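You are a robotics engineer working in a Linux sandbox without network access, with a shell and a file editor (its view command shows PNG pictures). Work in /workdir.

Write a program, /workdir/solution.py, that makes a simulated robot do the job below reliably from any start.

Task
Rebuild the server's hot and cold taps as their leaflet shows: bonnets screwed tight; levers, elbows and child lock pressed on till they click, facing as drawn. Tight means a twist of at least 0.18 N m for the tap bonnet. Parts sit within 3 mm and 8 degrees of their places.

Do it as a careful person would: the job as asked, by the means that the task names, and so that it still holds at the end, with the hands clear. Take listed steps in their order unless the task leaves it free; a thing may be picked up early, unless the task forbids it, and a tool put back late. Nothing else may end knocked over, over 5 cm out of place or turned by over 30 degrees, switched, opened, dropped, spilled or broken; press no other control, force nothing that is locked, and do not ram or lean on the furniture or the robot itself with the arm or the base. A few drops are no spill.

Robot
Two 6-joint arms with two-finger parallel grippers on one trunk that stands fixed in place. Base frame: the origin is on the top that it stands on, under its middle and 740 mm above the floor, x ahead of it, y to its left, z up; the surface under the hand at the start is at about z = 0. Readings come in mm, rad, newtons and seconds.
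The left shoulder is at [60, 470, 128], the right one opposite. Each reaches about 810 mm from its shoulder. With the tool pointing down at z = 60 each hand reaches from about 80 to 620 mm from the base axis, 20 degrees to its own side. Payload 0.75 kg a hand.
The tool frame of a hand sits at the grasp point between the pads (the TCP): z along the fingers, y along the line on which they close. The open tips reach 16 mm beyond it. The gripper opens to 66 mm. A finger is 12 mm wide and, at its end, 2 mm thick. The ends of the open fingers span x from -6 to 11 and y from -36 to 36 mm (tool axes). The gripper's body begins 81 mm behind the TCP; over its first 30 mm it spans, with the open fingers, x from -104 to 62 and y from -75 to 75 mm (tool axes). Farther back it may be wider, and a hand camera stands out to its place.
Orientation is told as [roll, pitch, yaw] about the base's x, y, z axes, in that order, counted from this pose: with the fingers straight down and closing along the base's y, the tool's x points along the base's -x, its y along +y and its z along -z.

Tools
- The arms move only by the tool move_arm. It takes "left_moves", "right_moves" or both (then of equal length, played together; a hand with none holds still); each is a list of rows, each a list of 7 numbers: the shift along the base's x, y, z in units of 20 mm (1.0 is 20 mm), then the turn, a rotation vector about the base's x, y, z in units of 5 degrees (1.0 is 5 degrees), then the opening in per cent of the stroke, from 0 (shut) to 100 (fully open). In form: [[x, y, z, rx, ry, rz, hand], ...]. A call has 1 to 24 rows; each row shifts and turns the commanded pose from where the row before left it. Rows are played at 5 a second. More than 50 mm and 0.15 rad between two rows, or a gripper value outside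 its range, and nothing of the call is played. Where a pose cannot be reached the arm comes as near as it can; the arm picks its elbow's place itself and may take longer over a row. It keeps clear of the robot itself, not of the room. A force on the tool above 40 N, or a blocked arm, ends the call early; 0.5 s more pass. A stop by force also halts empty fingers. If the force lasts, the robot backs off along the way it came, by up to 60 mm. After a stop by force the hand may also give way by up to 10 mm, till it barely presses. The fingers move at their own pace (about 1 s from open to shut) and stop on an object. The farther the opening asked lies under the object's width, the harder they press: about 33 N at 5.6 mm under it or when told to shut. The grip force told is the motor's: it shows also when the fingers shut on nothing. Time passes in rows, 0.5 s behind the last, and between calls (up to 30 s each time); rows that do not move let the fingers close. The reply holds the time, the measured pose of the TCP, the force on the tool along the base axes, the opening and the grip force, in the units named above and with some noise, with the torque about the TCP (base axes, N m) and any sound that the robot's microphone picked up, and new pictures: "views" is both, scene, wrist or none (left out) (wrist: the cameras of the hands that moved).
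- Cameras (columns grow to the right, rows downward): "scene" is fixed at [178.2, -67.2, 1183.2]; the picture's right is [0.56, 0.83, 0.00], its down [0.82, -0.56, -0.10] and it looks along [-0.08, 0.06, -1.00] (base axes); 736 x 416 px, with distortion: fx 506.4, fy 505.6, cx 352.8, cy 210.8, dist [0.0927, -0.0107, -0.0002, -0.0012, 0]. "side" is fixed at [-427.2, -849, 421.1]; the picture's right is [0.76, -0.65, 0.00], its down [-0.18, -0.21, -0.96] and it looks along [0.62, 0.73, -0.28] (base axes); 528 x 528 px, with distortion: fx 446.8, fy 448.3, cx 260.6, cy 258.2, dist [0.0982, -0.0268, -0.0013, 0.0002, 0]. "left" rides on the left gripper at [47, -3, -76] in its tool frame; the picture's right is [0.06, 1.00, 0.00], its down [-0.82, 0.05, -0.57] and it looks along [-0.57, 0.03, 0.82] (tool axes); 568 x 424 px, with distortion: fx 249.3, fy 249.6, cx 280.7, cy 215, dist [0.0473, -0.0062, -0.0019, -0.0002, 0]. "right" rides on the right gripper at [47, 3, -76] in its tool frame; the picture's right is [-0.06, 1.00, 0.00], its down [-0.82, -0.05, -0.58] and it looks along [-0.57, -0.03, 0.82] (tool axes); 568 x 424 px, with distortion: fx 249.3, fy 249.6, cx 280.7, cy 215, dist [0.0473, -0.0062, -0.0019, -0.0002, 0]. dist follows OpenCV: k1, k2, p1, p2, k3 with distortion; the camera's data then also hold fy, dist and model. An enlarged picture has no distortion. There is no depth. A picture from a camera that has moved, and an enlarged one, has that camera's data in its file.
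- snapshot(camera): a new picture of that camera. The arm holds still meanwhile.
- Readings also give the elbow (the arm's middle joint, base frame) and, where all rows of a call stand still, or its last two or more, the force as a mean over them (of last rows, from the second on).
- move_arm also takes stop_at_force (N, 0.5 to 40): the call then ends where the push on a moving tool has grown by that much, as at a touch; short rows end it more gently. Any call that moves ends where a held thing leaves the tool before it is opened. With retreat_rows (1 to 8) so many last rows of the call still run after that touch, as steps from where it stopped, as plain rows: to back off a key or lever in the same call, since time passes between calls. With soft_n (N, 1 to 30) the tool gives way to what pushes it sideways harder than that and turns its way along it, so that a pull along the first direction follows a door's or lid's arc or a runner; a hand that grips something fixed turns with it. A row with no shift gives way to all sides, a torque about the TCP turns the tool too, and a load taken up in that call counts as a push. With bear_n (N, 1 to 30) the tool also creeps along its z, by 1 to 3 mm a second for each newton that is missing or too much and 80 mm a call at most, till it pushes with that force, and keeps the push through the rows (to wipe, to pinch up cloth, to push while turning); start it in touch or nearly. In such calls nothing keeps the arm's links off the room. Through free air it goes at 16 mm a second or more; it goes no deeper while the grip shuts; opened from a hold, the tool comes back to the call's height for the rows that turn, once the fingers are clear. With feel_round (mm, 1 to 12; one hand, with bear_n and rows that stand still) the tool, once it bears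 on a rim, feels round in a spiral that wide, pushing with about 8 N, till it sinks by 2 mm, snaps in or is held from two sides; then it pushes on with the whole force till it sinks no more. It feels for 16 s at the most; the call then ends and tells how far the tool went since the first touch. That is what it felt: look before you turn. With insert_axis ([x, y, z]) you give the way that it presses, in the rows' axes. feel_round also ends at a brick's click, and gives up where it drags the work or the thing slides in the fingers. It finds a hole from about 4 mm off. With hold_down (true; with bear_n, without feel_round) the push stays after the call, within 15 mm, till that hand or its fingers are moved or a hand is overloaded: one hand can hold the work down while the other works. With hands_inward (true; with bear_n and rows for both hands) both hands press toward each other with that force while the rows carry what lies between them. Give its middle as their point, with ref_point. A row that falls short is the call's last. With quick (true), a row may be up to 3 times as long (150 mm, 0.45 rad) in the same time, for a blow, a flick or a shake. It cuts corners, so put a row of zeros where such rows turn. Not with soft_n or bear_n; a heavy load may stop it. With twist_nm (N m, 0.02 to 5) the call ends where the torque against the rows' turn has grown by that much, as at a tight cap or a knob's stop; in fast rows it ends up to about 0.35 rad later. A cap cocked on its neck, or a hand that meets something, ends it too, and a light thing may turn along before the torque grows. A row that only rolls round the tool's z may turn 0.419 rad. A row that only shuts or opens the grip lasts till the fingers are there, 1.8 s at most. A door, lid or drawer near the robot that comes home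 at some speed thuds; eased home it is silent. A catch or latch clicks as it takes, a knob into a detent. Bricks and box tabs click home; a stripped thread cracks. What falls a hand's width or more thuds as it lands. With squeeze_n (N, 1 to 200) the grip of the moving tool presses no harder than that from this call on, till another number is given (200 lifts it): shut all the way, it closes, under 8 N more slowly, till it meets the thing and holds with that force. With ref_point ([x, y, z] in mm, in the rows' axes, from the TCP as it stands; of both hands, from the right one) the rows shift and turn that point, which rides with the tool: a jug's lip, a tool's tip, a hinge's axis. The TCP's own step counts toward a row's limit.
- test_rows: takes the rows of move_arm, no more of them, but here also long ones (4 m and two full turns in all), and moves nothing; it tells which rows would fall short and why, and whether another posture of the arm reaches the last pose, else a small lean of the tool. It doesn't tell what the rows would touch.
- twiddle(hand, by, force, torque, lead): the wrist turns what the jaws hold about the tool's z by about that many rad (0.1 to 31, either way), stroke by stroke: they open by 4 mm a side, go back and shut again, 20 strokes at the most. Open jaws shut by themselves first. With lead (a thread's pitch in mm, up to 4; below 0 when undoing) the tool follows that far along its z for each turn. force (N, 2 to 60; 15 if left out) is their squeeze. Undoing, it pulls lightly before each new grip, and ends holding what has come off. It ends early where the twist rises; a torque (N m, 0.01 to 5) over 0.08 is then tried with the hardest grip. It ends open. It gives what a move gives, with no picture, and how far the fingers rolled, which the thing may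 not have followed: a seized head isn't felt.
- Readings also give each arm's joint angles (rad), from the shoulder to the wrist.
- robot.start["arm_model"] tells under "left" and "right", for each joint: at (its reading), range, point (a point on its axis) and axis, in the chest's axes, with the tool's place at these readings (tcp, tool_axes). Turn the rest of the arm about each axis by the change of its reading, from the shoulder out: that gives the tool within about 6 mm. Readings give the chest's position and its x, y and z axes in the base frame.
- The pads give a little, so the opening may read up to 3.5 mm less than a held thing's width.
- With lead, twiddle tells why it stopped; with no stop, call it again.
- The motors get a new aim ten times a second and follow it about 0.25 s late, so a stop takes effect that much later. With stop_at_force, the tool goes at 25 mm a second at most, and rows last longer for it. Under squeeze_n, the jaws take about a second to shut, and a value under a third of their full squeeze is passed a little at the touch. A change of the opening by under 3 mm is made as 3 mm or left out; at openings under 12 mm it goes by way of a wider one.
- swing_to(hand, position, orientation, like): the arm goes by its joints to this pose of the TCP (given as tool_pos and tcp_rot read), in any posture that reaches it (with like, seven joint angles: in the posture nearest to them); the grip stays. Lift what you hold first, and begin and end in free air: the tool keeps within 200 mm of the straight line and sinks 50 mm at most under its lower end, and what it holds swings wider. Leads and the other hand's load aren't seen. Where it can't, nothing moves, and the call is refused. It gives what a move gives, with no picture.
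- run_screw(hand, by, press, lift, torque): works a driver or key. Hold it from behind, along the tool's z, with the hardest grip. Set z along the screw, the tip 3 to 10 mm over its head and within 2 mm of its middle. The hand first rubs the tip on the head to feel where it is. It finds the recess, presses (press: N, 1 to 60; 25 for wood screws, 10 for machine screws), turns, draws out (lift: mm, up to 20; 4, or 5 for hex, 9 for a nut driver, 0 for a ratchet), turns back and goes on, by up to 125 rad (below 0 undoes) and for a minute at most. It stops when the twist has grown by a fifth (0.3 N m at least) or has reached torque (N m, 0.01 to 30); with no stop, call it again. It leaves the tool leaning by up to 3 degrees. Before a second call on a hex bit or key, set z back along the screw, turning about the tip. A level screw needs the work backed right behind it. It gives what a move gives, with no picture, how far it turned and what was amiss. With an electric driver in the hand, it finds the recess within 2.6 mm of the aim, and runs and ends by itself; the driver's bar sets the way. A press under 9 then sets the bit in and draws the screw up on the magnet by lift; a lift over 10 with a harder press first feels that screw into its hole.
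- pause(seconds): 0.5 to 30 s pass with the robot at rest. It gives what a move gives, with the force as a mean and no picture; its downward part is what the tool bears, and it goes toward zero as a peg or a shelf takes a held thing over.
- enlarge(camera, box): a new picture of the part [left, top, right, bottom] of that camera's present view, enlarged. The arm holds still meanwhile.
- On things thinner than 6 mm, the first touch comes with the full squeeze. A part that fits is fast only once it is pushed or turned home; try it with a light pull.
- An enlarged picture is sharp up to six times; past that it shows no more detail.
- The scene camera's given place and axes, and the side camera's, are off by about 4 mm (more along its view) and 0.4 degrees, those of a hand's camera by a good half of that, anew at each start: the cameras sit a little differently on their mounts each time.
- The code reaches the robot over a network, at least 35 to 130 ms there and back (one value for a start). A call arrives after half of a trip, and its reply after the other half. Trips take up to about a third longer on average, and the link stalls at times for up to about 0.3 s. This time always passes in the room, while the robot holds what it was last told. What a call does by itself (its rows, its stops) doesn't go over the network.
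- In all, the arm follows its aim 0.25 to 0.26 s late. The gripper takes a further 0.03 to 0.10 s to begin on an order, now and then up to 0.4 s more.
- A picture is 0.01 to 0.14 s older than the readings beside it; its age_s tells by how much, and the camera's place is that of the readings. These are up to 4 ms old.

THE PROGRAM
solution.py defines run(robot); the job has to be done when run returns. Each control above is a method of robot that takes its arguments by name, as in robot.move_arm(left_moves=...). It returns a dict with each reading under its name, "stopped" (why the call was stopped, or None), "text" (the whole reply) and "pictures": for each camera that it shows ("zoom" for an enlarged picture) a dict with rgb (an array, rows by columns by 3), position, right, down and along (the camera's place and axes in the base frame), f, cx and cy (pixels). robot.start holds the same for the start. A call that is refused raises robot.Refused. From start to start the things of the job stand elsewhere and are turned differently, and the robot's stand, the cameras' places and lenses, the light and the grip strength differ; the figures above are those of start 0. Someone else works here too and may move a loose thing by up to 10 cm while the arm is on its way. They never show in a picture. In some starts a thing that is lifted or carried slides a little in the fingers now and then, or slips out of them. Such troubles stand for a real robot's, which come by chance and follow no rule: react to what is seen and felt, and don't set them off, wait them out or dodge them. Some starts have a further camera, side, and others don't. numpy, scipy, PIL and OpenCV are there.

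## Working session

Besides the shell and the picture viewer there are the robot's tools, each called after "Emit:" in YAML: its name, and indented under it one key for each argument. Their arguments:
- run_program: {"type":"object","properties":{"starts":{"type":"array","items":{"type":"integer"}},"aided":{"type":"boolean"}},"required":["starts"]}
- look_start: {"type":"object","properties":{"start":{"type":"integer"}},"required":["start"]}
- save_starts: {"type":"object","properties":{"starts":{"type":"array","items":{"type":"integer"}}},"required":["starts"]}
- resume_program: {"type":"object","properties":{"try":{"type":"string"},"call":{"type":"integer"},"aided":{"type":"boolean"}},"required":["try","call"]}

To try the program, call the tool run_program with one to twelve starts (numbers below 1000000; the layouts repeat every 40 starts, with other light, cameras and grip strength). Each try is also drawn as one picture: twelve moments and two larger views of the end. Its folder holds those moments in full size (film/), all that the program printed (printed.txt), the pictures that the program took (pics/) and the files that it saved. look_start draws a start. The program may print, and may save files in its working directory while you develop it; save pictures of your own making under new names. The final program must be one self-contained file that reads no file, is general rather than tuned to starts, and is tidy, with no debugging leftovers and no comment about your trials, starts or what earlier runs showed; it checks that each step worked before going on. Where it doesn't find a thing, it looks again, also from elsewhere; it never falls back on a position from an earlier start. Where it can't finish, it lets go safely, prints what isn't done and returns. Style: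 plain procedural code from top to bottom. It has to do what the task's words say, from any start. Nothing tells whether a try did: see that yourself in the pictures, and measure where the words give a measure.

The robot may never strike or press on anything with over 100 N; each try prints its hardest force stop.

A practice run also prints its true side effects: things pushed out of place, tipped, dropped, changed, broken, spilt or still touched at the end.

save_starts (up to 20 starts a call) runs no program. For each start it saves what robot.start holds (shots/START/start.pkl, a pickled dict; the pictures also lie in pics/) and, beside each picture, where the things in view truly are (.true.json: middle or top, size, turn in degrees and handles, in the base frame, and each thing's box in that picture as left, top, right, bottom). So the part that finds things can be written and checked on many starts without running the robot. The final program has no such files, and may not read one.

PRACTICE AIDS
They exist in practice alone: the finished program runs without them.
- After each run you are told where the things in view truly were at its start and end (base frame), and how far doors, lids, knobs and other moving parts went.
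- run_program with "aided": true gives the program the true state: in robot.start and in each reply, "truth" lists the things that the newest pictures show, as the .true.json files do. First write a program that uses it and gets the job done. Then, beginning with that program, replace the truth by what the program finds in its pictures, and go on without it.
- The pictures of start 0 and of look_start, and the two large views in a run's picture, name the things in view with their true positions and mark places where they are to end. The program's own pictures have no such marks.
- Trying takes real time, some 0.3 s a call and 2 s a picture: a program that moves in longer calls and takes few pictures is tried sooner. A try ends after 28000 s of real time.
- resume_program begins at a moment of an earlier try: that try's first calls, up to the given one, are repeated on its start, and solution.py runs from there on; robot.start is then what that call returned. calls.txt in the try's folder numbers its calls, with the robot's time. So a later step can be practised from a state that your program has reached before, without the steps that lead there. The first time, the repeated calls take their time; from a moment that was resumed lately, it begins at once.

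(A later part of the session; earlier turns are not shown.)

```bash
cd /workdir && cat src/a_*.py src/b_*.py src/c_*.py
```

```text
"""Rebuilds the server's hot and cold taps as their leaflet shows.

Things are located by fitting their outlines to the edges in pictures. The tap unit itself
serves to calibrate both arms. Lengths are in mm; a pose is a 4 x 4 matrix in the base frame.
"""
from types import SimpleNamespace as Record

import cv2
import numpy as np
from scipy.optimize import least_squares
from scipy.spatial.transform import Rotation

inv = np.linalg.inv
norm = np.linalg.norm


# ---------------------------------------------------------------------------------- geometry

def unit(v):
    v = np.asarray(v, float)
    return v / np.maximum(norm(v, axis=-1, keepdims=True), 1e-12)


def pose_of(axes, place):
    pose = np.zeros(np.shape(axes)[:-2] + (4, 4))
    pose[..., :3, :3], pose[..., :3, 3], pose[..., 3, 3] = axes, place, 1
    return pose


def frame(place=(0, 0, 0), degrees=(0, 0, 0)):
    """The pose at a place, turned by a rotation vector in degrees."""
    return pose_of(Rotation.from_rotvec(np.radians(degrees)).as_matrix(), place)


def motion(six):
    """The pose for a shift and a rotation vector in rad."""
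    return pose_of(Rotation.from_rotvec(six[..., 3:]).as_matrix(), six[..., :3])


def six_of(pose):
    turn = Rotation.from_matrix(pose[..., :3, :3]).as_rotvec()
    return np.concatenate([pose[..., :3, 3], turn], -1)


def apply(pose, points):
    return np.asarray(points, float) @ pose[:3, :3].T + pose[:3, 3]


def lifted(pose, height):
    return frame((0, 0, height)) @ pose


def angle_between(a, b):
    return np.degrees(np.arccos(np.clip(np.sum(unit(a) * unit(b), -1), -1, 1)))


def heading(v):
    return np.degrees(np.arctan2(v[1], v[0]))


# ------------------------------------------------------------------------------------ shapes
# A shape is a list of pieces: turned bodies, boxes and drawn lines.

def turned(profile, rings=(), bore=(), at=np.eye(4)):
    """A body about z. Profile, visible rings and bore are lists of (height, radius)."""
    profile = np.array(profile, float)
    low, high, radius = profile[0, 0], profile[-1, 0], profile[:, 1].max()
    return Record(form="turned", at=at, profile=profile, rings=rings, bore=np.array(bore, float),
                  middle=np.array([0, 0, (low + high) / 2]),
                  half=np.array([radius, radius, (high - low) / 2]))


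def box(half, at, rounding=0.0):
    return Record(form="box", at=at, middle=np.zeros(3), half=np.array(half, float),
                  rounding=rounding)


def drawn(points):
    return Record(form="drawn", at=np.eye(4), points=np.array(points, float))


def placed(shape, pose):
    return [Record(**{**vars(piece), "at": pose @ piece.at}) for piece in shape]


def encloses(piece, points, skin=0.15):
    p = apply(inv(piece.at), points)
    if piece.form == "box":
        return distance_to(piece, points) < -skin
    z, r = p[..., 2], np.hypot(p[..., 0], p[..., 1])
    wall = np.minimum(np.interp(z - skin, *piece.profile.T), np.interp(z + skin, *piece.profile.T))
    inside = (np.abs(z - piece.middle[2]) < piece.half[2] - skin) & (r < wall - skin)
    return inside & (r > np.interp(z, *piece.bore.T) + skin) if len(piece.bore) else inside


def distance_to(piece, points):
    """Signed distance to a box, or to the cylinder round a turned body."""
    p = np.abs(apply(inv(piece.at), points) - piece.middle)
    if piece.form == "box":
        d = p - (piece.half - piece.rounding)
        return norm(np.maximum(d, 0), axis=-1) + np.minimum(d.max(-1), 0) - piece.rounding
    side, end = np.hypot(p[..., 0], p[..., 1]) - piece.half[0], p[..., 2] - piece.half[2]
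    outside = np.hypot(np.maximum(side, 0), np.maximum(end, 0))
    return outside + np.minimum(np.maximum(side, end), 0)


def along_line(a, b, step):
    count = max(1, int(norm(b - a) / step))
    share = (np.arange(count) + 0.5)[:, None] / count
    return a + (b - a) * share, np.tile(unit(b - a), (count, 1))


def edges_of(piece, eye, step):
    """Points and directions along the edges that a piece shows to an eye."""
    eye = apply(inv(piece.at), eye)
    found = [(np.zeros((0, 3)), np.zeros((0, 3)))]
    if piece.form == "drawn":
        found += [along_line(a, b, step) for a, b in zip(piece.points, piece.points[1:])]
    elif piece.form == "turned":
        for z, r in piece.rings:
            a = np.linspace(0, 2 * np.pi, max(10, int(2 * np.pi * r / step)), endpoint=False)
            c, s = np.cos(a), np.sin(a)
            found.append((np.c_[r * c, r * s, z + 0 * a], np.c_[-s, c, 0 * a]))
        for (z0, r0), (z1, r1) in zip(piece.profile, piece.profile[1:]):
            cosine = (r0 + (r1 - r0) * (eye[2] - z0) / (z1 - z0)) / max(norm(eye[:2]), 1e-6)
            if z1 - z0 > 1.2 and abs(cosine) < 1:
                for a in np.arctan2(eye[1], eye[0]) + np.arccos(cosine) * np.array([1, -1]):
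                    out = np.array([np.cos(a), np.sin(a), 0])
                    found.append(along_line(out * r0 + [0, 0, z0], out * r1 + [0, 0, z1], step))
    else:
        core = np.diag(piece.half - piece.rounding)
        for i in range(3):
            for a, b in ((1, 1), (1, -1), (-1, 1), (-1, -1)):
                u, v = a * core[(i + 1) % 3], b * core[(i + 2) % 3]
                out = unit(np.cross(core[i], u + v - eye))
                out *= np.sign(out @ (unit(u) + unit(v)))
                if piece.rounding == 0 or min(out @ u, out @ v) >= 0:
                    middle = u + v + piece.rounding * out
                    found.append(along_line(middle - core[i], middle + core[i], step))
    points, directions = (np.vstack(x) for x in zip(*found))
    return apply(piece.at, points), directions @ piece.at[:3, :3].T


def hidden_by(shape, points, eye):
    rays = unit(eye - points)
    hidden = np.zeros(len(points), bool)
    for piece in shape:
        if piece.form == "drawn":
            continue
        to_middle = apply(piece.at, piece.middle) - points
        nearest = np.sum(to_middle * rays, 1)
        chord = np.sqrt(np.maximum(piece.half @ piece.half - np.sum(to_middle ** 2, 1)
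                                   + nearest ** 2, 0))
        ask = ~hidden & (chord > 0) & (nearest + chord > 0.4)
        first, last = np.maximum(nearest - chord, 0.4)[ask], (nearest + chord)[ask]
        steps = first[:, None] + (last - first)[:, None] * np.linspace(0, 1, 30) ** 1.5
        samples = points[ask, None] + rays[ask, None] * steps[..., None]
        hidden[ask] = encloses(piece, samples).any(1)
    return hidden


# -------------------------------------------------------------------------------- the things
# The tap unit's frame lies on the top between the taps, with x toward the manifold and y toward
# the hot tap. A part's frame lies in the middle of its underside, turned as when it is fitted.

HOT, COLD = 1, -1
TAP_Y, POST_X, RIM_Z, MANIFOLD_Z = 48.0, 62.0, 80.6, 63.9


def tap_unit():
    shape = [box((19.9, 84.85, 29.95), frame((59.9, 0, 33.95)), 5.5),
             box((64.3, 114.3, 2), frame((28.3, 0, 2)), 0.5)]
    for side in (HOT, COLD):
        y = side * TAP_Y
        label = [(45.7, 3.8), (58, 3.8), (58, 34.2), (45.7, 34.2), (45.7, 3.8)]
        shape += [
            turned([(21.5, 5.84), (34.5, 7.6), (44, 15.17), (62.1, 15.17)],
                   [(21.5, 5.84), (44, 15.17)], [(49.9, -1), (50, 10.27)], frame((0, y, 0))),
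            turned([(62.15, 19.12), (65.05, 19.12)], [(62.15, 19.12), (65.05, 19.12)],
                   [(0, 10.27)], frame((0, y, 0))),
            turned([(65.05, 13.82), (RIM_Z, 13.82)], [(RIM_Z, 10.27)], [(0, 10.27)],
                   frame((0, y, 0))),
            turned([(MANIFOLD_Z, 5.08), (74.3, 5.08)], [(MANIFOLD_Z, 5.08)], (),
                   frame((POST_X, y, 0))),
            turned([(13, 7.6), (40, 7.6)], [(40, 7.6)], (), frame((0, y, 50.75), (0, 90, 0))),
            drawn([(a, side * b, MANIFOLD_Z) for a, b in label])]
        shape += [turned([(4, 4.44), (5, 4.44)], [(5, 4.44)], (), frame((x, side * 104.25, 0)))
                  for x in (-26.35, 82.7)]
    return shape


def lever_shape(with_peg):
    shape = [turned([(0, 11), (19, 11)], [(0, 11), (19, 11)]),
             box((12, 8, 4), frame((-20, 0, 10), (0, -10, 0)), 1.5),
             box((11, 13, 5), frame((-41, 0, 6), (0, -5, 0)), 3)]
    return shape + [turned([(19, 3), (24.7, 3), (26, 2)], [(26, 2)])] * with_peg


UNIT = tap_unit()
UNIT_MIDDLE = frame((30, 0, 50))

SHAPES = {
    "cup": [turned([(0, 8), (2, 9.9), (20, 9.9)], [(2, 9.9), (20, 9.9), (20, 4.75), (19, 3.25)],
                   [(19, 3.25), (20, 4.75)])],
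    "stem": [turned([(0, 3), (13.8, 3)], [(0, 3)]),
             turned([(13.8, 7), (16.3, 7)], [(13.8, 7), (16.3, 7)]),
             turned([(16.3, 2.95), (50.2, 2.95), (52, 1.83)], [(52, 1.83)])],
    "spring": [turned([(0.5, 6.3), (15.5, 6.3)], [(0.5, 6.3), (15.5, 6.3)], [(0, 5)])],
    "ring": [turned([(0, 18.5), (5, 18.5)], [(0, 18.5), (5, 18.5), (5, 14.2)], [(0, 14.2)])],
    "bonnet": [turned([(0, 18.5), (22.5, 18.5)], [(0, 18.5), (22.5, 18.5), (22.5, 4)], [(0, 4)])],
    "elbow": [turned([(0, 9), (24.9, 9), (27.9, 5.8)], [(0, 9), (0, 6.6), (14, 9), (27.9, 5.8)],
                     [(14, 6), (14.1, -1)]),
              turned([(7, 6.2), (28.8, 6.2)], [(28.8, 6.2)], (), frame((0, 0, 20.35), (0, 90, 0))),
              turned([(20, 8.95), (22.15, 8.95)], [(20, 8.95), (22.15, 8.95)], (),
                     frame((0, 0, 20.35), (0, 90, 0)))],
    "red lever": lever_shape(True),
    "blue lever": lever_shape(False),
    "lock": [turned([(0, 9), (11.55, 9), (13.6, 7)], [(0, 9), (11.55, 9), (13.6, 7)])],
}

# The edge of a finger near its tip as the hand's camera sees it; y counts from the pad.
FINGER_EDGE = np.array([(13.35, 13.05, -9.35), (8.42, 1.65, 15.97), (8.72, 0, 15.06),
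                        (-1.09, -0.1, 14.85), (-10.05, 2.43, -9.35)])
# Cuts through a finger: z, least and greatest x, inner and outer y.
FINGER_CUTS = np.array([(15.5, -1.1, 8.6, 0, 2), (-9.35, -10.05, 13.35, 2.4, 13.05),
                        (-35, -22.5, 22, 4.8, 23), (-50, -30, 30, 6, 28), (-78, -22, 22, 8, 28)])


def finger_points(points, width):
    return [(points + [0, width / 2, 0]) * [1, side, 1] for side in (1, -1)]


def hand_balls(width):
    """Balls (x, y, z, radius, margin) in the tool frame that cover the hand."""
    balls = []
    for z in (14.6, 12, 8.5, 4, -2, -9, -18, -30, -45, -64):
        low, high, inner, outer = (np.interp(-z, -FINGER_CUTS[:, 0], c) for c in FINGER_CUTS.T[1:])
        r = (outer - inner) / 2
        for x in np.linspace(low + r, high - r, 3):
            balls += [(x, side * (width / 2 + inner + r), z, r, (15 - z) / 25) for side in (1, -1)]
    balls += [(x, y, -90, 14, 4) for x in (-12, 12) for y in np.linspace(-64, 64, 8)]
    balls += [(x, y, z, 16, 5) for x, z in ((-92, -110), (-71, -123)) for y in (-8, 8)]
    balls += [(51, 0, -82, 12, 4), (33, 0, -84, 8, 4), (-45, 0, -122, 16, 5), (-8, 0, -115, 28, 5),
              (0, 0, -150, 32, 6), (0, 0, -195, 42, 8)]
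    return np.array(balls)


PINCH = np.array([3.7, 0, 14.0])
ALL_ROUND = range(0, 360, 15)


def kind(holds, seat, mouth, let_go, squeeze, **more):
    """holds: (point between the pads, width, turns of the closing line from y) in the part's frame.
    seat, mouth, let_go: its underside's height when home, at the first touch and when released.
    """
    return Record(**{**dict(holds=holds, seat=seat, mouth=mouth, let_go=let_go, squeeze=squeeze,
                            x=0.0, round=True, click=False), **more})


LEVER_HOLDS = [((0, 0, 9), 22, (-15, 0, 15, 165, 180, 195))]
KINDS = {
    "cup": kind([((0, 0, 14), 19.8, ALL_ROUND)], 50, RIM_Z, 71, 10),
    "stem": kind([((0, 0, 32), 6, ALL_ROUND)], 56.2, 70, 59, 10),
    "spring": kind([((0, 0, 9.5), 12.6, ALL_ROUND)], 72.5, 108.2, 80, 8),
    "ring": kind([((0, 0, 2.5), 37, ALL_ROUND)], 65, RIM_Z, 68, 6),
    "bonnet": kind([((0, 0, 12), 37, ALL_ROUND)], 70, 88, 78, 12),
    "elbow": kind([((0, 0, 15), 18, (0, 180)), ((9.9, 0, 20.35), 37.8, (90, 270))],
                  MANIFOLD_Z, 76, 68, 15, x=POST_X, round=False, click=True),
    "red lever": kind(LEVER_HOLDS, 95, 108.2, 100, 15, round=False, click=True),
    "blue lever": kind(LEVER_HOLDS, 95, 108.2, 100, 15, round=False, click=True),
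    "lock": kind([((0, 0, 6.5), 18, ALL_ROUND)], 114, 121, 117, 12, click=True),
}


# ---------------------------------------------------------------------------------- pictures

def camera_pose(picture):
    u, _, v = np.linalg.svd(np.array([picture["right"], picture["down"], picture["along"]]).T)
    return pose_of(u @ v, picture["position"])


def make_view(picture, pose=None):
    """An undistorted picture in Lab colours, with its camera and a mask of what to ignore."""
    rgb, f = picture["rgb"], picture["f"]
    centre = np.array([picture["cx"], picture["cy"]])
    if "dist" in picture:
        given = np.array([[f, 0, centre[0]], [0, picture.get("fy", f), centre[1]], [0, 0, 1]])
        square = np.array([[f, 0, centre[0]], [0, f, centre[1]], [0, 0, 1]])
        rgb = cv2.undistort(rgb, given, np.array(picture["dist"], float), None, square)
    smooth = cv2.GaussianBlur(rgb.astype(np.float32) / 255, (0, 0), 0.8)
    return Record(rgb=rgb, lab=cv2.cvtColor(smooth, cv2.COLOR_RGB2Lab), f=f, centre=centre,
                  pose=camera_pose(picture) if pose is None else pose, size=rgb.shape[1::-1],
                  mask=np.zeros(rgb.shape[:2], np.uint8), responses={})


def pixels(view, points):
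    p = apply(inv(view.pose), points)
    return p[..., :2] / np.maximum(p[..., 2:], 1.0) * view.f + view.centre


def on_plane(view, pixel, height):
    """Where the ray through a pixel meets a level plane."""
    ray = view.pose[:3, :3] @ np.r_[(np.asarray(pixel) - view.centre) / view.f, 1]
    return view.pose[:3, 3] + ray * (height - view.pose[2, 3]) / min(ray[2], -1e-3)


def in_sight(view, points):
    u = pixels(view, points)
    seen = (u > 3).all(1) & (u < np.array(view.size) - 4).all(1)
    seen[seen] = view.mask[u[seen, 1].astype(int), u[seen, 0].astype(int)] == 0
    return seen


def mask_out(view, points, margin):
    """Ignores the convex hull of some points, widened by a margin in pixels."""
    hull = cv2.convexHull(np.clip(pixels(view, points), -9000, 9000).astype(np.int32))
    cv2.fillConvexPoly(view.mask, hull, 1)
    cv2.polylines(view.mask, [hull], True, 1, 2 * int(np.ceil(margin)) + 1)


def outline(view, shape, pose, step, screens=()):
    """The visible edge points of a shape and their directions, in the shape's frame."""
    eye = apply(inv(pose), view.pose[:3, 3])
    points, directions = (np.vstack(x) for x in zip(*(edges_of(p, eye, step) for p in shape)))
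    seen = in_sight(view, apply(pose, points))
    seen[seen] = ~hidden_by(shape + placed(screens, inv(pose)), points[seen], eye)
    return points[seen], directions[seen]


def pixel_normals(view, pose, points, directions):
    u = pixels(view, apply(pose, points))
    t = unit(pixels(view, apply(pose, points + 0.05 * directions)) - u)
    return u, np.c_[-t[:, 1], t[:, 0]]


def nearest_edges(view, u, normals, width):
    """For each pixel the offset along its normal to the likeliest edge, and a weight."""
    pitch = max(0.5, width / 5)
    offsets = np.arange(-16, 17) * pitch
    image = view.lab if pitch < 1.3 else cv2.GaussianBlur(view.lab, (0, 0), 0.6 * pitch)
    profile = 0
    for aside in (-1.5, 0, 1.5):
        start = u + aside * np.c_[normals[:, 1], -normals[:, 0]]
        at = (start[:, None] + offsets[:, None] * normals[:, None]).astype(np.float32)
        profile += cv2.remap(image, at, None, cv2.INTER_LINEAR, None, cv2.BORDER_REPLICATE) / 3
    slope = norm(profile[:, 2:] - profile[:, :-2], axis=2) / (2 * min(pitch, 1.3))
    before, here, after, offsets = slope[:, :-2], slope[:, 1:-1], slope[:, 2:], offsets[2:-2]
    score = (here >= before) * (here >= after) * np.minimum(here, 12)
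    score = score * np.exp(-0.5 * (offsets / (1.5 * width)) ** 2)
    best = np.arange(len(u)), score.argmax(1)
    a, b, c = before[best], here[best], after[best]
    fine = np.clip(0.5 * (a - c) / np.minimum(a - 2 * b + c, -1e-6), -0.5, 0.5)
    return offsets[best[1]] + pitch * fine, (score[best] > 0) * b ** 2 / (b ** 2 + 1.5 ** 2)


def fit(view, shape, pose, about, spread, start=None, widths=(6, 4, 2.5, 1.5, 1, 1), step=1.0,
        screens=()):
    """Moves a shape from its expected pose till its outline lies on the picture's edges.

    The spread (3 x mm, 3 x degrees) tells how well that pose is known, along and round the axes
    of the frame `about`. The quality is the share of the outline that found an edge.
    """
    local = inv(about) @ pose
    shape = placed(shape, local)
    now = about if start is None else start @ inv(local)
    prior = np.diag(np.r_[spread[:3], np.radians(spread[3:])] ** -2.0)
    for i, width in enumerate(widths):
        if i % 2 == 0 or i == len(widths) - 1:
            points, directions = outline(view, shape, now, step, screens)
        if len(points) < 8:
            return Record(pose=pose, quality=0.0, count=0, covariance=inv(prior))
        u, normals = pixel_normals(view, now, points, directions)
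        offset, weight = nearest_edges(view, u, normals, width)
        seen_from = inv(view.pose) @ now
        p = apply(seen_from, points)
        pull = np.c_[normals, -np.sum(normals * p[:, :2], 1) / p[:, 2]] * view.f / p[:, 2:]
        pull = pull @ seen_from[:3, :3]
        jacobian = np.c_[pull, np.cross(points, pull)]
        so_far, x = six_of(inv(about) @ now), np.zeros(6)
        for scale in (width, width, width / 2, width / 2, width / 2):
            w = weight / (1 + ((offset - jacobian @ x) / scale) ** 2) ** 2 / (2 * width ** 2)
            information = jacobian.T @ (jacobian * w[:, None]) + prior
            x = np.linalg.solve(information, jacobian.T @ (w * offset) - prior @ so_far)
        now = now @ motion(x)
    quality = float(np.mean(weight * np.exp(-0.5 * (offset - jacobian @ x) ** 2)))
    return Record(pose=now @ local, quality=quality, count=len(points),
                  covariance=inv(information))


def edge_responses(view, shrink):
    """How much each pixel of the shrunk picture looks like an edge, for eight directions."""
    if shrink not in view.responses:
        image = cv2.resize(view.lab, None, fx=1 / shrink, fy=1 / shrink,
                           interpolation=cv2.INTER_AREA)
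        gx, gy = cv2.Sobel(image, -1, 1, 0) / 8, cv2.Sobel(image, -1, 0, 1) / 8
        xx, xy, yy = (gx * gx).sum(2), (gx * gy).sum(2), (gy * gy).sum(2)
        layers = []
        for a in np.arange(8) * np.pi / 8:
            c, s = float(np.cos(a)), float(np.sin(a))
            energy = np.maximum(c * c * xx + 2 * c * s * xy + s * s * yy, 0)
            r = (energy / (xx + yy + 1e-6)) ** 4 * energy / (energy + 9)
            layers.append(cv2.GaussianBlur(r, (0, 0), 0.9) - 0.7 * cv2.GaussianBlur(r, (0, 0), 5))
        view.responses[shrink] = np.array(layers)
    return view.responses[shrink]


def best_shift(view, shape, pose, reach, shrink, step, screens=()):
    """Slides an outline over the picture by up to `reach` pixels: best score and its shift."""
    points, directions = outline(view, shape, pose, step, screens)
    if len(points) < 8:
        return 0.0, np.zeros(2)
    u, normals = pixel_normals(view, pose, points, directions)
    n = int(reach / shrink) + 1
    padded = np.pad(edge_responses(view, shrink), ((0, 0), (n, n + 1), (n, n + 1)))
    layer = np.round(np.arctan2(normals[:, 1], normals[:, 0]) / np.pi * 8).astype(int) % 8
    corner = np.round((u + 0.5) / shrink - 0.5).astype(int)
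    score = sum(padded[k, y:y + 2 * n + 1, x:x + 2 * n + 1] for k, (x, y) in zip(layer, corner))
    y, x = np.unravel_index(score.argmax(), score.shape)
    return float(score.max()) / len(points), shrink * np.array([x - n, y - n], float)


def swung(view, pose, point, shift):
    """A pose turned about the camera so that a point of it moves by some pixels."""
    eye = view.pose[:3, 3]
    ray = view.pose[:3, :3] @ np.r_[(pixels(view, point) + shift - view.centre) / view.f, 1]
    turn = np.degrees(np.cross(unit(point - eye), unit(ray)))
    return frame(eye, turn) @ frame(-eye) @ pose


def slid(view, pose, point, shift):
    """A pose shifted level so that a point of it moves by some pixels."""
    return frame(on_plane(view, pixels(view, point) + shift, point[2]) - point) @ pose
```

```bash
cd /workdir && cat src/d_*.py src/e_*.py src/f_*.py
```

```text
# -------------------------------------------------------------------------------------- arms
# Joint angles q are the true ones, counted alike for both arms; a reading is q - offsets.

HANDS = ("left", "right")
FINGERS_DOWN = np.diag([-1.0, 1.0, -1.0])
LOWEST = np.array([-2.4, -1.6, 0.3, -2.3, 0.3, -2.9])
HIGHEST = np.array([2.4, 1.17, 2.85, 2.3, 2.12, 2.9])
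FRICTION = np.array([2.2, 17.0, 7.5, 2.5, 3.3, 2.5]) / 1000
STROKE = 66.0


def read_pose(reply, hand):
    axes = Rotation.from_euler("xyz", reply[hand + "_tcp_rot"]).as_matrix() @ FINGERS_DOWN
    return pose_of(axes, reply[hand + "_tool_pos"])


def arm_links(arm, q):
    """The tool's pose, the elbow and the wrist for one or many sets of joint angles."""
    swing, rise = q[..., 0], q[..., 1] + arm.bend
    elbow = arm.shoulder + arm.upper * np.stack(
        [np.cos(swing) * np.sin(rise), np.sin(swing) * np.sin(rise), np.cos(rise)], -1)
    forearm = Rotation.from_euler("ZY", np.stack([swing, q[..., 1] + q[..., 2] - np.pi / 2], -1))
    wrist = elbow + arm.fore * forearm.apply([1, 0, 0])
    axes = (forearm * Rotation.from_euler("XYX", q[..., 3:])).as_matrix()
    axes = axes[..., [2, 1, 0]] * [-1, 1, 1]
    return pose_of(axes, wrist + arm.tool * axes[..., 2]), elbow, wrist


def tool_pose(arm, q):
    return arm_links(arm, q)[0]


def joints_for(arm, pose):
    """Joint angles for one or many poses; too far a pose gets the arm stretched straight."""
    wrist = pose[..., :3, 3] - arm.tool * pose[..., :3, 2] - arm.shoulder
    far = norm(wrist, axis=-1)
    upper, fore = arm.upper, arm.fore
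    at_shoulder = np.arccos(np.clip((far ** 2 + upper ** 2 - fore ** 2) / (2 * far * upper), -1, 1))
    at_elbow = np.arccos(np.clip((upper ** 2 + fore ** 2 - far ** 2) / (2 * upper * fore), -1, 1))
    swing = np.arctan2(wrist[..., 1], wrist[..., 0])
    shoulder = np.arccos(wrist[..., 2] / far) - at_shoulder - arm.bend
    elbow = np.pi - at_elbow + arm.bend
    forearm = Rotation.from_euler("ZY", np.stack([swing, shoulder + elbow - np.pi / 2], -1))
    hand = Rotation.from_matrix((pose[..., :3, :3] * [-1, 1, 1])[..., [2, 1, 0]])
    return np.concatenate([np.stack([swing, shoulder, elbow], -1),
                           (forearm.inv() * hand).as_euler("XYX")], -1)


def in_range(arm, q):
    q = q - arm.offsets
    return ((q > LOWEST) & (q < HIGHEST)).all(-1)


def make_arm(start, hand):
    model = start["arm_model"][hand]
    shoulder, elbow, wrist = np.array(model["point"])[[1, 3, 5]]
    upper = elbow - shoulder
    out = np.cross(model["axis"][1], [0, 0, 1])
    picture = start["pictures"][hand]
    read = read_pose(start, hand)
    arm = Record(hand=hand, side=np.sign(shoulder[1]),
                 shoulder=shoulder + np.round(start["chest position"]), upper=norm(upper),
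                 bend=np.arctan2(upper @ out, upper[2]) - model["at"][1],
                 fore=norm(wrist - elbow), tool=norm(model["tcp"] - wrist),
                 offsets=np.zeros(6), given_mount=inv(read) @ camera_pose(picture),
                 lens=make_view(picture), order=read, order_known=True, opening=STROKE,
                 lag=np.c_[np.zeros(6), FRICTION],
                 lag_doubt=np.array([np.diag([1e-4, (0.3 * f) ** 2]) for f in FRICTION]))
    arm.mount = arm.given_mount
    return arm


def take_readings(job, reply):
    job.reply = reply
    for arm in job.arms:
        arm.q = joints_for(arm, read_pose(reply, arm.hand)) + arm.offsets
        arm.pose = tool_pose(arm, arm.q)
        arm.width = reply[arm.hand + "_width"]
    return reply


def sag(arm, q):
    """By how much the joints' orders must lie beyond them to carry the arm's weight."""
    pose, elbow, wrist = arm_links(arm, q)
    out = [norm(p[..., :2] - arm.shoulder[:2], axis=-1) for p in (elbow, wrist, pose[..., :3, 3])]
    extra = np.zeros(np.shape(q))
    extra[..., 1] = 0.012 - 2.1e-5 * out[0] - 2.3e-5 * out[1] - 1.3e-5 * out[2]
    extra[..., 2] = -0.010
    return extra


def orders_for(arm, path):
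    """Joint orders that lead along a path although each joint sticks within a band of friction."""
    orders = []
    order, rest = joints_for(arm, arm.order), arm.q.copy()
    sense = np.zeros(6)
    for q, extra in zip(path, sag(arm, np.array(path))):
        moves = np.abs(q - rest) > 2.5e-4
        sense = np.where(moves, np.sign(q - rest), sense)
        rest = np.where(moves, q, rest)
        wanted = q - arm.offsets + extra + arm.lag[:, 0] + sense * arm.lag[:, 1]
        order = np.where(sense != 0, wanted, order)
        orders.append(order)
    return np.array(orders), sense


def learn_lag(arm, before, sense):
    """Kalman update of each joint's lag (middle and half width) after a free move."""
    moved = arm.q - before
    lag = joints_for(arm, arm.order) - (arm.q - arm.offsets) - sag(arm, arm.q)
    arm.lag_doubt[:, 0, 0] += (0.02 * np.abs(moved).max() + 4e-4) ** 2
    for j in np.flatnonzero(sense):
        h = np.array([1, sense[j]])
        surprise = lag[j] - h @ arm.lag[j]
        if moved[j] * sense[j] > 5e-4 or surprise * sense[j] > 0 or np.abs(moved).max() > 0.1:
            gain = arm.lag_doubt[j] @ h / (h @ arm.lag_doubt[j] @ h + (0.1 * FRICTION[j]) ** 2)
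            arm.lag[j] += gain * surprise
            arm.lag_doubt[j] -= np.outer(gain, h @ arm.lag_doubt[j])
    arm.lag[:, 1] = np.clip(arm.lag[:, 1], 0.4 * FRICTION, 2 * FRICTION)


def play(job, arm, poses, **options):
    """Orders a run of poses, one a row. Tells whether it was played to its end."""
    rows, last = [], arm.order
    for pose in poses:
        shift = pose[:3, 3] - last[:3, 3]
        turn = Rotation.from_matrix(pose[:3, :3] @ last[:3, :3].T).as_rotvec()
        count = int(max(norm(shift) / 48, norm(turn) / 0.145)) + 1
        row = np.r_[shift / 20 / count, np.degrees(turn) / 5 / count, arm.opening / STROKE * 100]
        rows += [[float(x) for x in row]] * count
        last = pose
    for first in range(0, len(rows), 24):
        reply = job.robot.move_arm(**{arm.hand + "_moves": rows[first:first + 24]}, **options)
        take_readings(job, reply)
        if reply["stopped"] or "out of reach" in reply["text"]:
            guess_order(arm)
            return False
    arm.order = last
    return True


def resting_order(arm):
    return tool_pose(arm, arm.q - arm.offsets + sag(arm, arm.q) + arm.lag[:, 0])


def guess_order(arm):
    """After a call that moved the ordered pose by itself, it is known only roughly."""
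    arm.order, arm.order_known = resting_order(arm), False


def renew_order(job, arm):
    """In free air, sets the ordered pose anew."""
    order = resting_order(arm)
    angles = Rotation.from_matrix(order[:3, :3] @ FINGERS_DOWN).as_euler("xyz")
    try:
        take_readings(job, job.robot.swing_to(
            hand=arm.hand, position=order[:3, 3].tolist(), orientation=angles.tolist(),
            like=job.reply[arm.hand + "_joint angles"]))
        arm.order, arm.order_known = order, True
    except job.robot.Refused:
        pass


def follow(job, arm, path, free=True, **options):
    """Moves through a list of joint angles, one a row."""
    before = arm.q
    orders, sense = orders_for(arm, path)
    done = play(job, arm, tool_pose(arm, orders), **options)
    if done and free:
        learn_lag(arm, before, sense)
    return done


def straight(start, goal, step, degrees=7.0):
    """Poses along the straight line, without its start."""
    shift = goal[:3, 3] - start[:3, 3]
    turn = Rotation.from_matrix(goal[:3, :3] @ start[:3, :3].T).as_rotvec()
    count = int(max(norm(shift) / step, np.degrees(norm(turn)) / degrees)) + 1
    share = np.arange(1, count + 1)[:, None] / count
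    return pose_of(Rotation.from_rotvec(turn * share).as_matrix() @ start[:3, :3],
                   start[:3, 3] + shift * share)


def glide(job, arm, goal, step=15.0, **options):
    """Moves the tool straight to a pose."""
    return follow(job, arm, joints_for(arm, straight(arm.pose, goal, step)), **options)


def set_grip(job, arm, opening, **options):
    arm.opening = float(np.clip(opening, 0, STROKE))
    return play(job, arm, [arm.order], **options)


def hand_view(job, arm, points=None, most=4.0):
    """A picture from the hand's camera, enlarged as far as still shows some points."""
    lens = arm.lens
    lens.pose = arm.pose @ arm.mount
    u = np.array([(0, 0), lens.size]) if points is None else pixels(lens, points)
    view = make_view(take_picture(job, arm.hand, lens, u, most), lens.pose)
    for cuts in (FINGER_CUTS[:2], FINGER_CUTS[1:3], FINGER_CUTS[2:4]):
        corners = np.array([(c[i], c[j], c[0]) for c in cuts for i in (1, 2) for j in (3, 4)])
        for finger in finger_points(corners, arm.width):
            mask_out(view, apply(arm.pose, finger), 2 + view.f / (150 if cuts[0, 0] > 0 else 50))
    return view


def take_picture(job, camera, lens, u, most):
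    """The part of a camera's view that holds the pixels u."""
    size = np.array(lens.size, float)
    low, high = np.clip(u.min(0), 0, size), np.clip(u.max(0), 0, size)
    share = max(((high - low) / size).max(), 1 / most)
    if share > 0.9:
        return job.robot.snapshot(camera=camera)["pictures"][camera]
    corner = np.clip((low + high - share * size) / 2, 0, size - share * size)
    window = [int(round(x)) for x in np.r_[corner, corner + share * size]]
    return job.robot.enlarge(camera=camera, box=window)["pictures"]["zoom"]


# ---------------------------------------------------------------------------- keeping clear

def robot_body(job):
    pieces = [turned([(0, 48), (62, 48)]), turned([(62, 38), (105, 38)]),
              turned([(0, 22), (700, 22)], at=frame((0, 0, 95), (0, -20, 0)))]
    for arm in job.arms:
        foot = frame(arm.shoulder * [1, 1, 0])
        pieces += placed([turned([(0, 103), (22, 103)]), turned([(22, 68), (165, 68)]),
                          box((60, 60, 28), frame((-125, 0, 28)))], foot)
    return pieces


def obstacles(job, without=()):
    """Pieces that the arms keep clear of, each with its margin."""
    found = [(piece, 8.0) for piece in robot_body(job)]
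    if job.unit is not None:
        found += [(piece, 0.5) for piece in placed(UNIT, job.unit) if piece.form != "drawn"]
    for thing in job.things:
        if not any(thing is other for other in without):
            found += [(piece, thing.doubt) for piece in placed(SHAPES[thing.kind], thing.pose)]
    return found


def clearance(job, arm, q, width, without=(), load=()):
    """The least room round hand, forearm and load, less the margins, for rows of joint angles."""
    poses, elbow, wrist = arm_links(arm, q)
    balls = np.vstack([hand_balls(width)] + list(load))
    centres = np.einsum("nij,mj->nmi", poses[:, :3, :3], balls[:, :3]) + poses[:, None, :3, 3]
    share = np.linspace(0.15, 1, 6)[:, None]
    centres = np.concatenate([centres, wrist[:, None] + (elbow - wrist)[:, None] * share], 1)
    radii = np.r_[balls[:, 3] + balls[:, 4], np.full(6, 48.0)]
    room = np.minimum((centres[..., 2] - radii).min(1) - 0.5, 30.0)
    for piece, margin in obstacles(job, without):
        near = norm(centres - apply(piece.at, piece.middle), axis=-1) < norm(piece.half) + radii + 40
        rows, columns = np.nonzero(near)
        gaps = distance_to(piece, centres[rows, columns]) - radii[columns] - margin
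        np.minimum.at(room, rows, gaps)
    return room


def load_balls(shape, held):
    """Balls in the tool frame that cover a held part."""
    return [[*apply(held @ piece.at, piece.middle), norm(piece.half), 2] for piece in shape]


def joint_line(arm, a, b, step=40.0, angle=0.125):
    """Rows that lead from one set of joint angles to another."""
    poses = tool_pose(arm, np.linspace(a, b, 9))
    length = norm(np.diff(poses[:, :3, 3], axis=0), axis=1).max() * 8
    turn = norm(six_of(inv(poses[:-1]) @ poses[1:])[:, 3:], axis=1).max() * 8
    return np.linspace(a, b, int(max(length / step, turn / angle)) + 2)[1:]


def raised(arm, q, height):
    """A posture with the tool over its present place, or drawn back, at least at some height."""
    pose = tool_pose(arm, q)
    if pose[2, 3] >= height:
        return q
    inward = unit((arm.shoulder - pose[:3, 3]) * [1, 1, 0])
    for back in np.arange(0, 200, 5.0):
        higher = joints_for(arm, frame(inward * back + [0, 0, height - pose[2, 3]]) @ pose)
        if higher[2] > min(q[2] - 0.05, 0.5):
            break
    return np.clip(higher, LOWEST + arm.offsets, HIGHEST + arm.offsets)


def drawn_in(arm, swing):
    """The posture in which an arm waits, high and near its shoulder."""
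    return np.array([swing, -0.42, 1.8, 0, 1.76, 0])


def travel(job, arm, goal, width=None, load=(), without=()):
    """Goes to some joint angles over whatever stands in the way, and arrives moving down."""
    width = arm.opening if width is None else width
    ends = clearance(job, arm, np.array([arm.q, goal]), width, without, load)
    lowest = max(arm.pose[2, 3], tool_pose(arm, goal)[2, 3]) + 15
    best = None
    for height, inward in [(lowest, 0), (110, 0), (150, 0), (190, 0), (250, 0), (330, 0),
                           (190, 1), (330, 1)]:
        corners = [raised(arm, q, max(height, lowest)) for q in (arm.q, goal)]
        if inward:
            corners[1:1] = [drawn_in(arm, arm.q[0]), drawn_in(arm, goal[0])]
        corners = [arm.q] + corners + [goal]
        legs = [joint_line(arm, a, b, 12.0) for a, b in zip(corners, corners[1:])]
        rooms = [clearance(job, arm, leg, width, without, load).min() for leg in legs]
        spare = min(rooms[0] - min(ends[0] - 2, 0), rooms[-1] - min(ends[1] - 2, 0),
                    min(rooms[1:-1]) - 14)
        if best is None or spare > best[0]:
            best = spare, corners
        if spare >= 0:
            break
    corners = best[1]
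    path = [joint_line(arm, a, b) for a, b in zip(corners[:-2], corners[1:-1])
            if np.abs(a - b).max() > 1e-3]
    arm.opening = width
    return follow(job, arm, np.vstack(path + [joint_line(arm, corners[-2], goal, 20.0)]))


def park(job, arm):
    goal = drawn_in(arm, 0.3 * arm.side)
    if np.abs(arm.q - goal).max() > 0.1:
        travel(job, arm, goal)


def take_turn(job, arm):
    """Only one arm works at a time."""
    for other in job.arms:
        if other is not arm:
            park(job, other)


# ------------------------------------------------------------------------------- calibration

def measure_mount(arm, view):
    """Sets the camera's place on the hand by where it sees the finger tips."""
    view.pose, view.mask = arm.given_mount, np.zeros_like(view.mask)
    shape = [drawn(points) for points in finger_points(FINGER_EDGE, arm.width)]
    tips = frame((0, 0, 16))
    _, shift = best_shift(view, shape, np.eye(4), view.f / 10, view.f / 249, 1.0)
    found = fit(view, shape, np.eye(4), tips, (5, 5, 5, 0.2, 0.2, 0.2),
                swung(view, np.eye(4), tips[:3, 3], shift), step=0.7)
    if found.quality > 0.6:
        arm.mount = inv(found.pose) @ arm.given_mount
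    return found.quality > 0.6


def unit_corners(job):
    return apply(job.unit, [(x, y, z) for x in (-40, 96) for y in (-120, 120) for z in (0, 80)])


def pointing(arm, target, lean, roll, in_tool):
    """The tool leaning away from the shoulder, with a target at some place in its frame."""
    outward = heading(target - arm.shoulder)
    pose = frame(target, (0, 0, outward)) @ frame(degrees=(0, -lean, 0))
    return pose @ frame(degrees=(0, 0, roll)) @ pose_of(FINGERS_DOWN, 0) @ frame(-np.array(in_tool))


def sight_unit(job, arm, first):
    """Where the hand's camera sees the tap unit, with the weights of that measurement."""
    view = hand_view(job, arm, None if first else unit_corners(job))
    about = job.unit @ UNIT_MIDDLE
    trials = []
    for roll in (-6, -3, 0, 3, 6) if first else (0,):
        pose = about @ frame(degrees=(0, 0, roll)) @ inv(UNIT_MIDDLE)
        score, shift = best_shift(view, UNIT, pose, 70 if first else 30, 2, 3.0)
        trials.append((score, swung(view, pose, about[:3, 3], shift)))
    start = max(trials, key=lambda trial: trial[0])[1]
    found = fit(view, UNIT, start, start @ UNIT_MIDDLE, (20, 20, 20, 5, 5, 5), step=1.5)
    if found.quality < 0.5 or found.count < 200:
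        return None
    floor = np.diag(np.r_[[0.4] * 3, np.radians([0.1] * 3)] ** 2)
    return Record(arm=arm, reading=arm.q - arm.offsets,
                  seen=inv(arm.pose) @ found.pose @ UNIT_MIDDLE,
                  weights=inv(np.linalg.cholesky(4 * found.covariance + floor)))


def adjust(job, sightings, rough):
    """Finds the joint offsets and the unit's pose that explain all sightings best."""
    def unpack(x):
        return x[:12].reshape(2, 6), rough @ motion(np.r_[x[12:14], 0, 0, 0, x[14]])

    def misfit(x):
        offsets, pose = unpack(x)
        errors = [x / np.r_[np.radians([1.2, 1.2, 1.2, 3, 3, 3] * 2), 8, 8, 0.01]]
        for s in sightings:
            tool = tool_pose(s.arm, s.reading + offsets[HANDS.index(s.arm.hand)])
            errors.append(s.weights @ six_of(inv(pose @ UNIT_MIDDLE) @ tool @ s.seen))
        return np.concatenate(errors)

    solved = least_squares(misfit, np.zeros(15), loss="soft_l1", f_scale=2.0, x_scale="jac")
    offsets, job.unit = unpack(solved.x)
    for arm, found in zip(job.arms, offsets):
        arm.offsets = found
    take_readings(job, job.reply)
    return solved.fun[15:].reshape(-1, 6)


def calibrate(job):
    """Each arm looks at the tap unit from several sides."""
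    rough, sightings = job.unit, []
    for arm in job.arms:
        take_turn(job, arm)
        count = 0
        for lean, roll, distance in [(20, 0, 135), (5, 40, 120), (35, 0, 110), (5, -40, 120),
                                     (25, 25, 160), (25, -25, 160), (10, 0, 180)]:
            middle = (job.unit @ UNIT_MIDDLE)[:3, 3]
            q = joints_for(arm, np.array([pointing(arm, middle, lean + more, roll, (15, 0, distance))
                                          for more in range(0, 40, 5)]))
            q = q[in_range(arm, q) & (q[:, 2] > 0.55) & (clearance(job, arm, q, STROKE) > 20)]
            if count == 4 or not len(q) or not travel(job, arm, q[0], STROKE):
                continue
            sighting = sight_unit(job, arm, count == 0)
            if sighting:
                sightings.append(sighting)
                adjust(job, sightings, rough)
                count += 1
        if count < 2:
            return False
    return True
```

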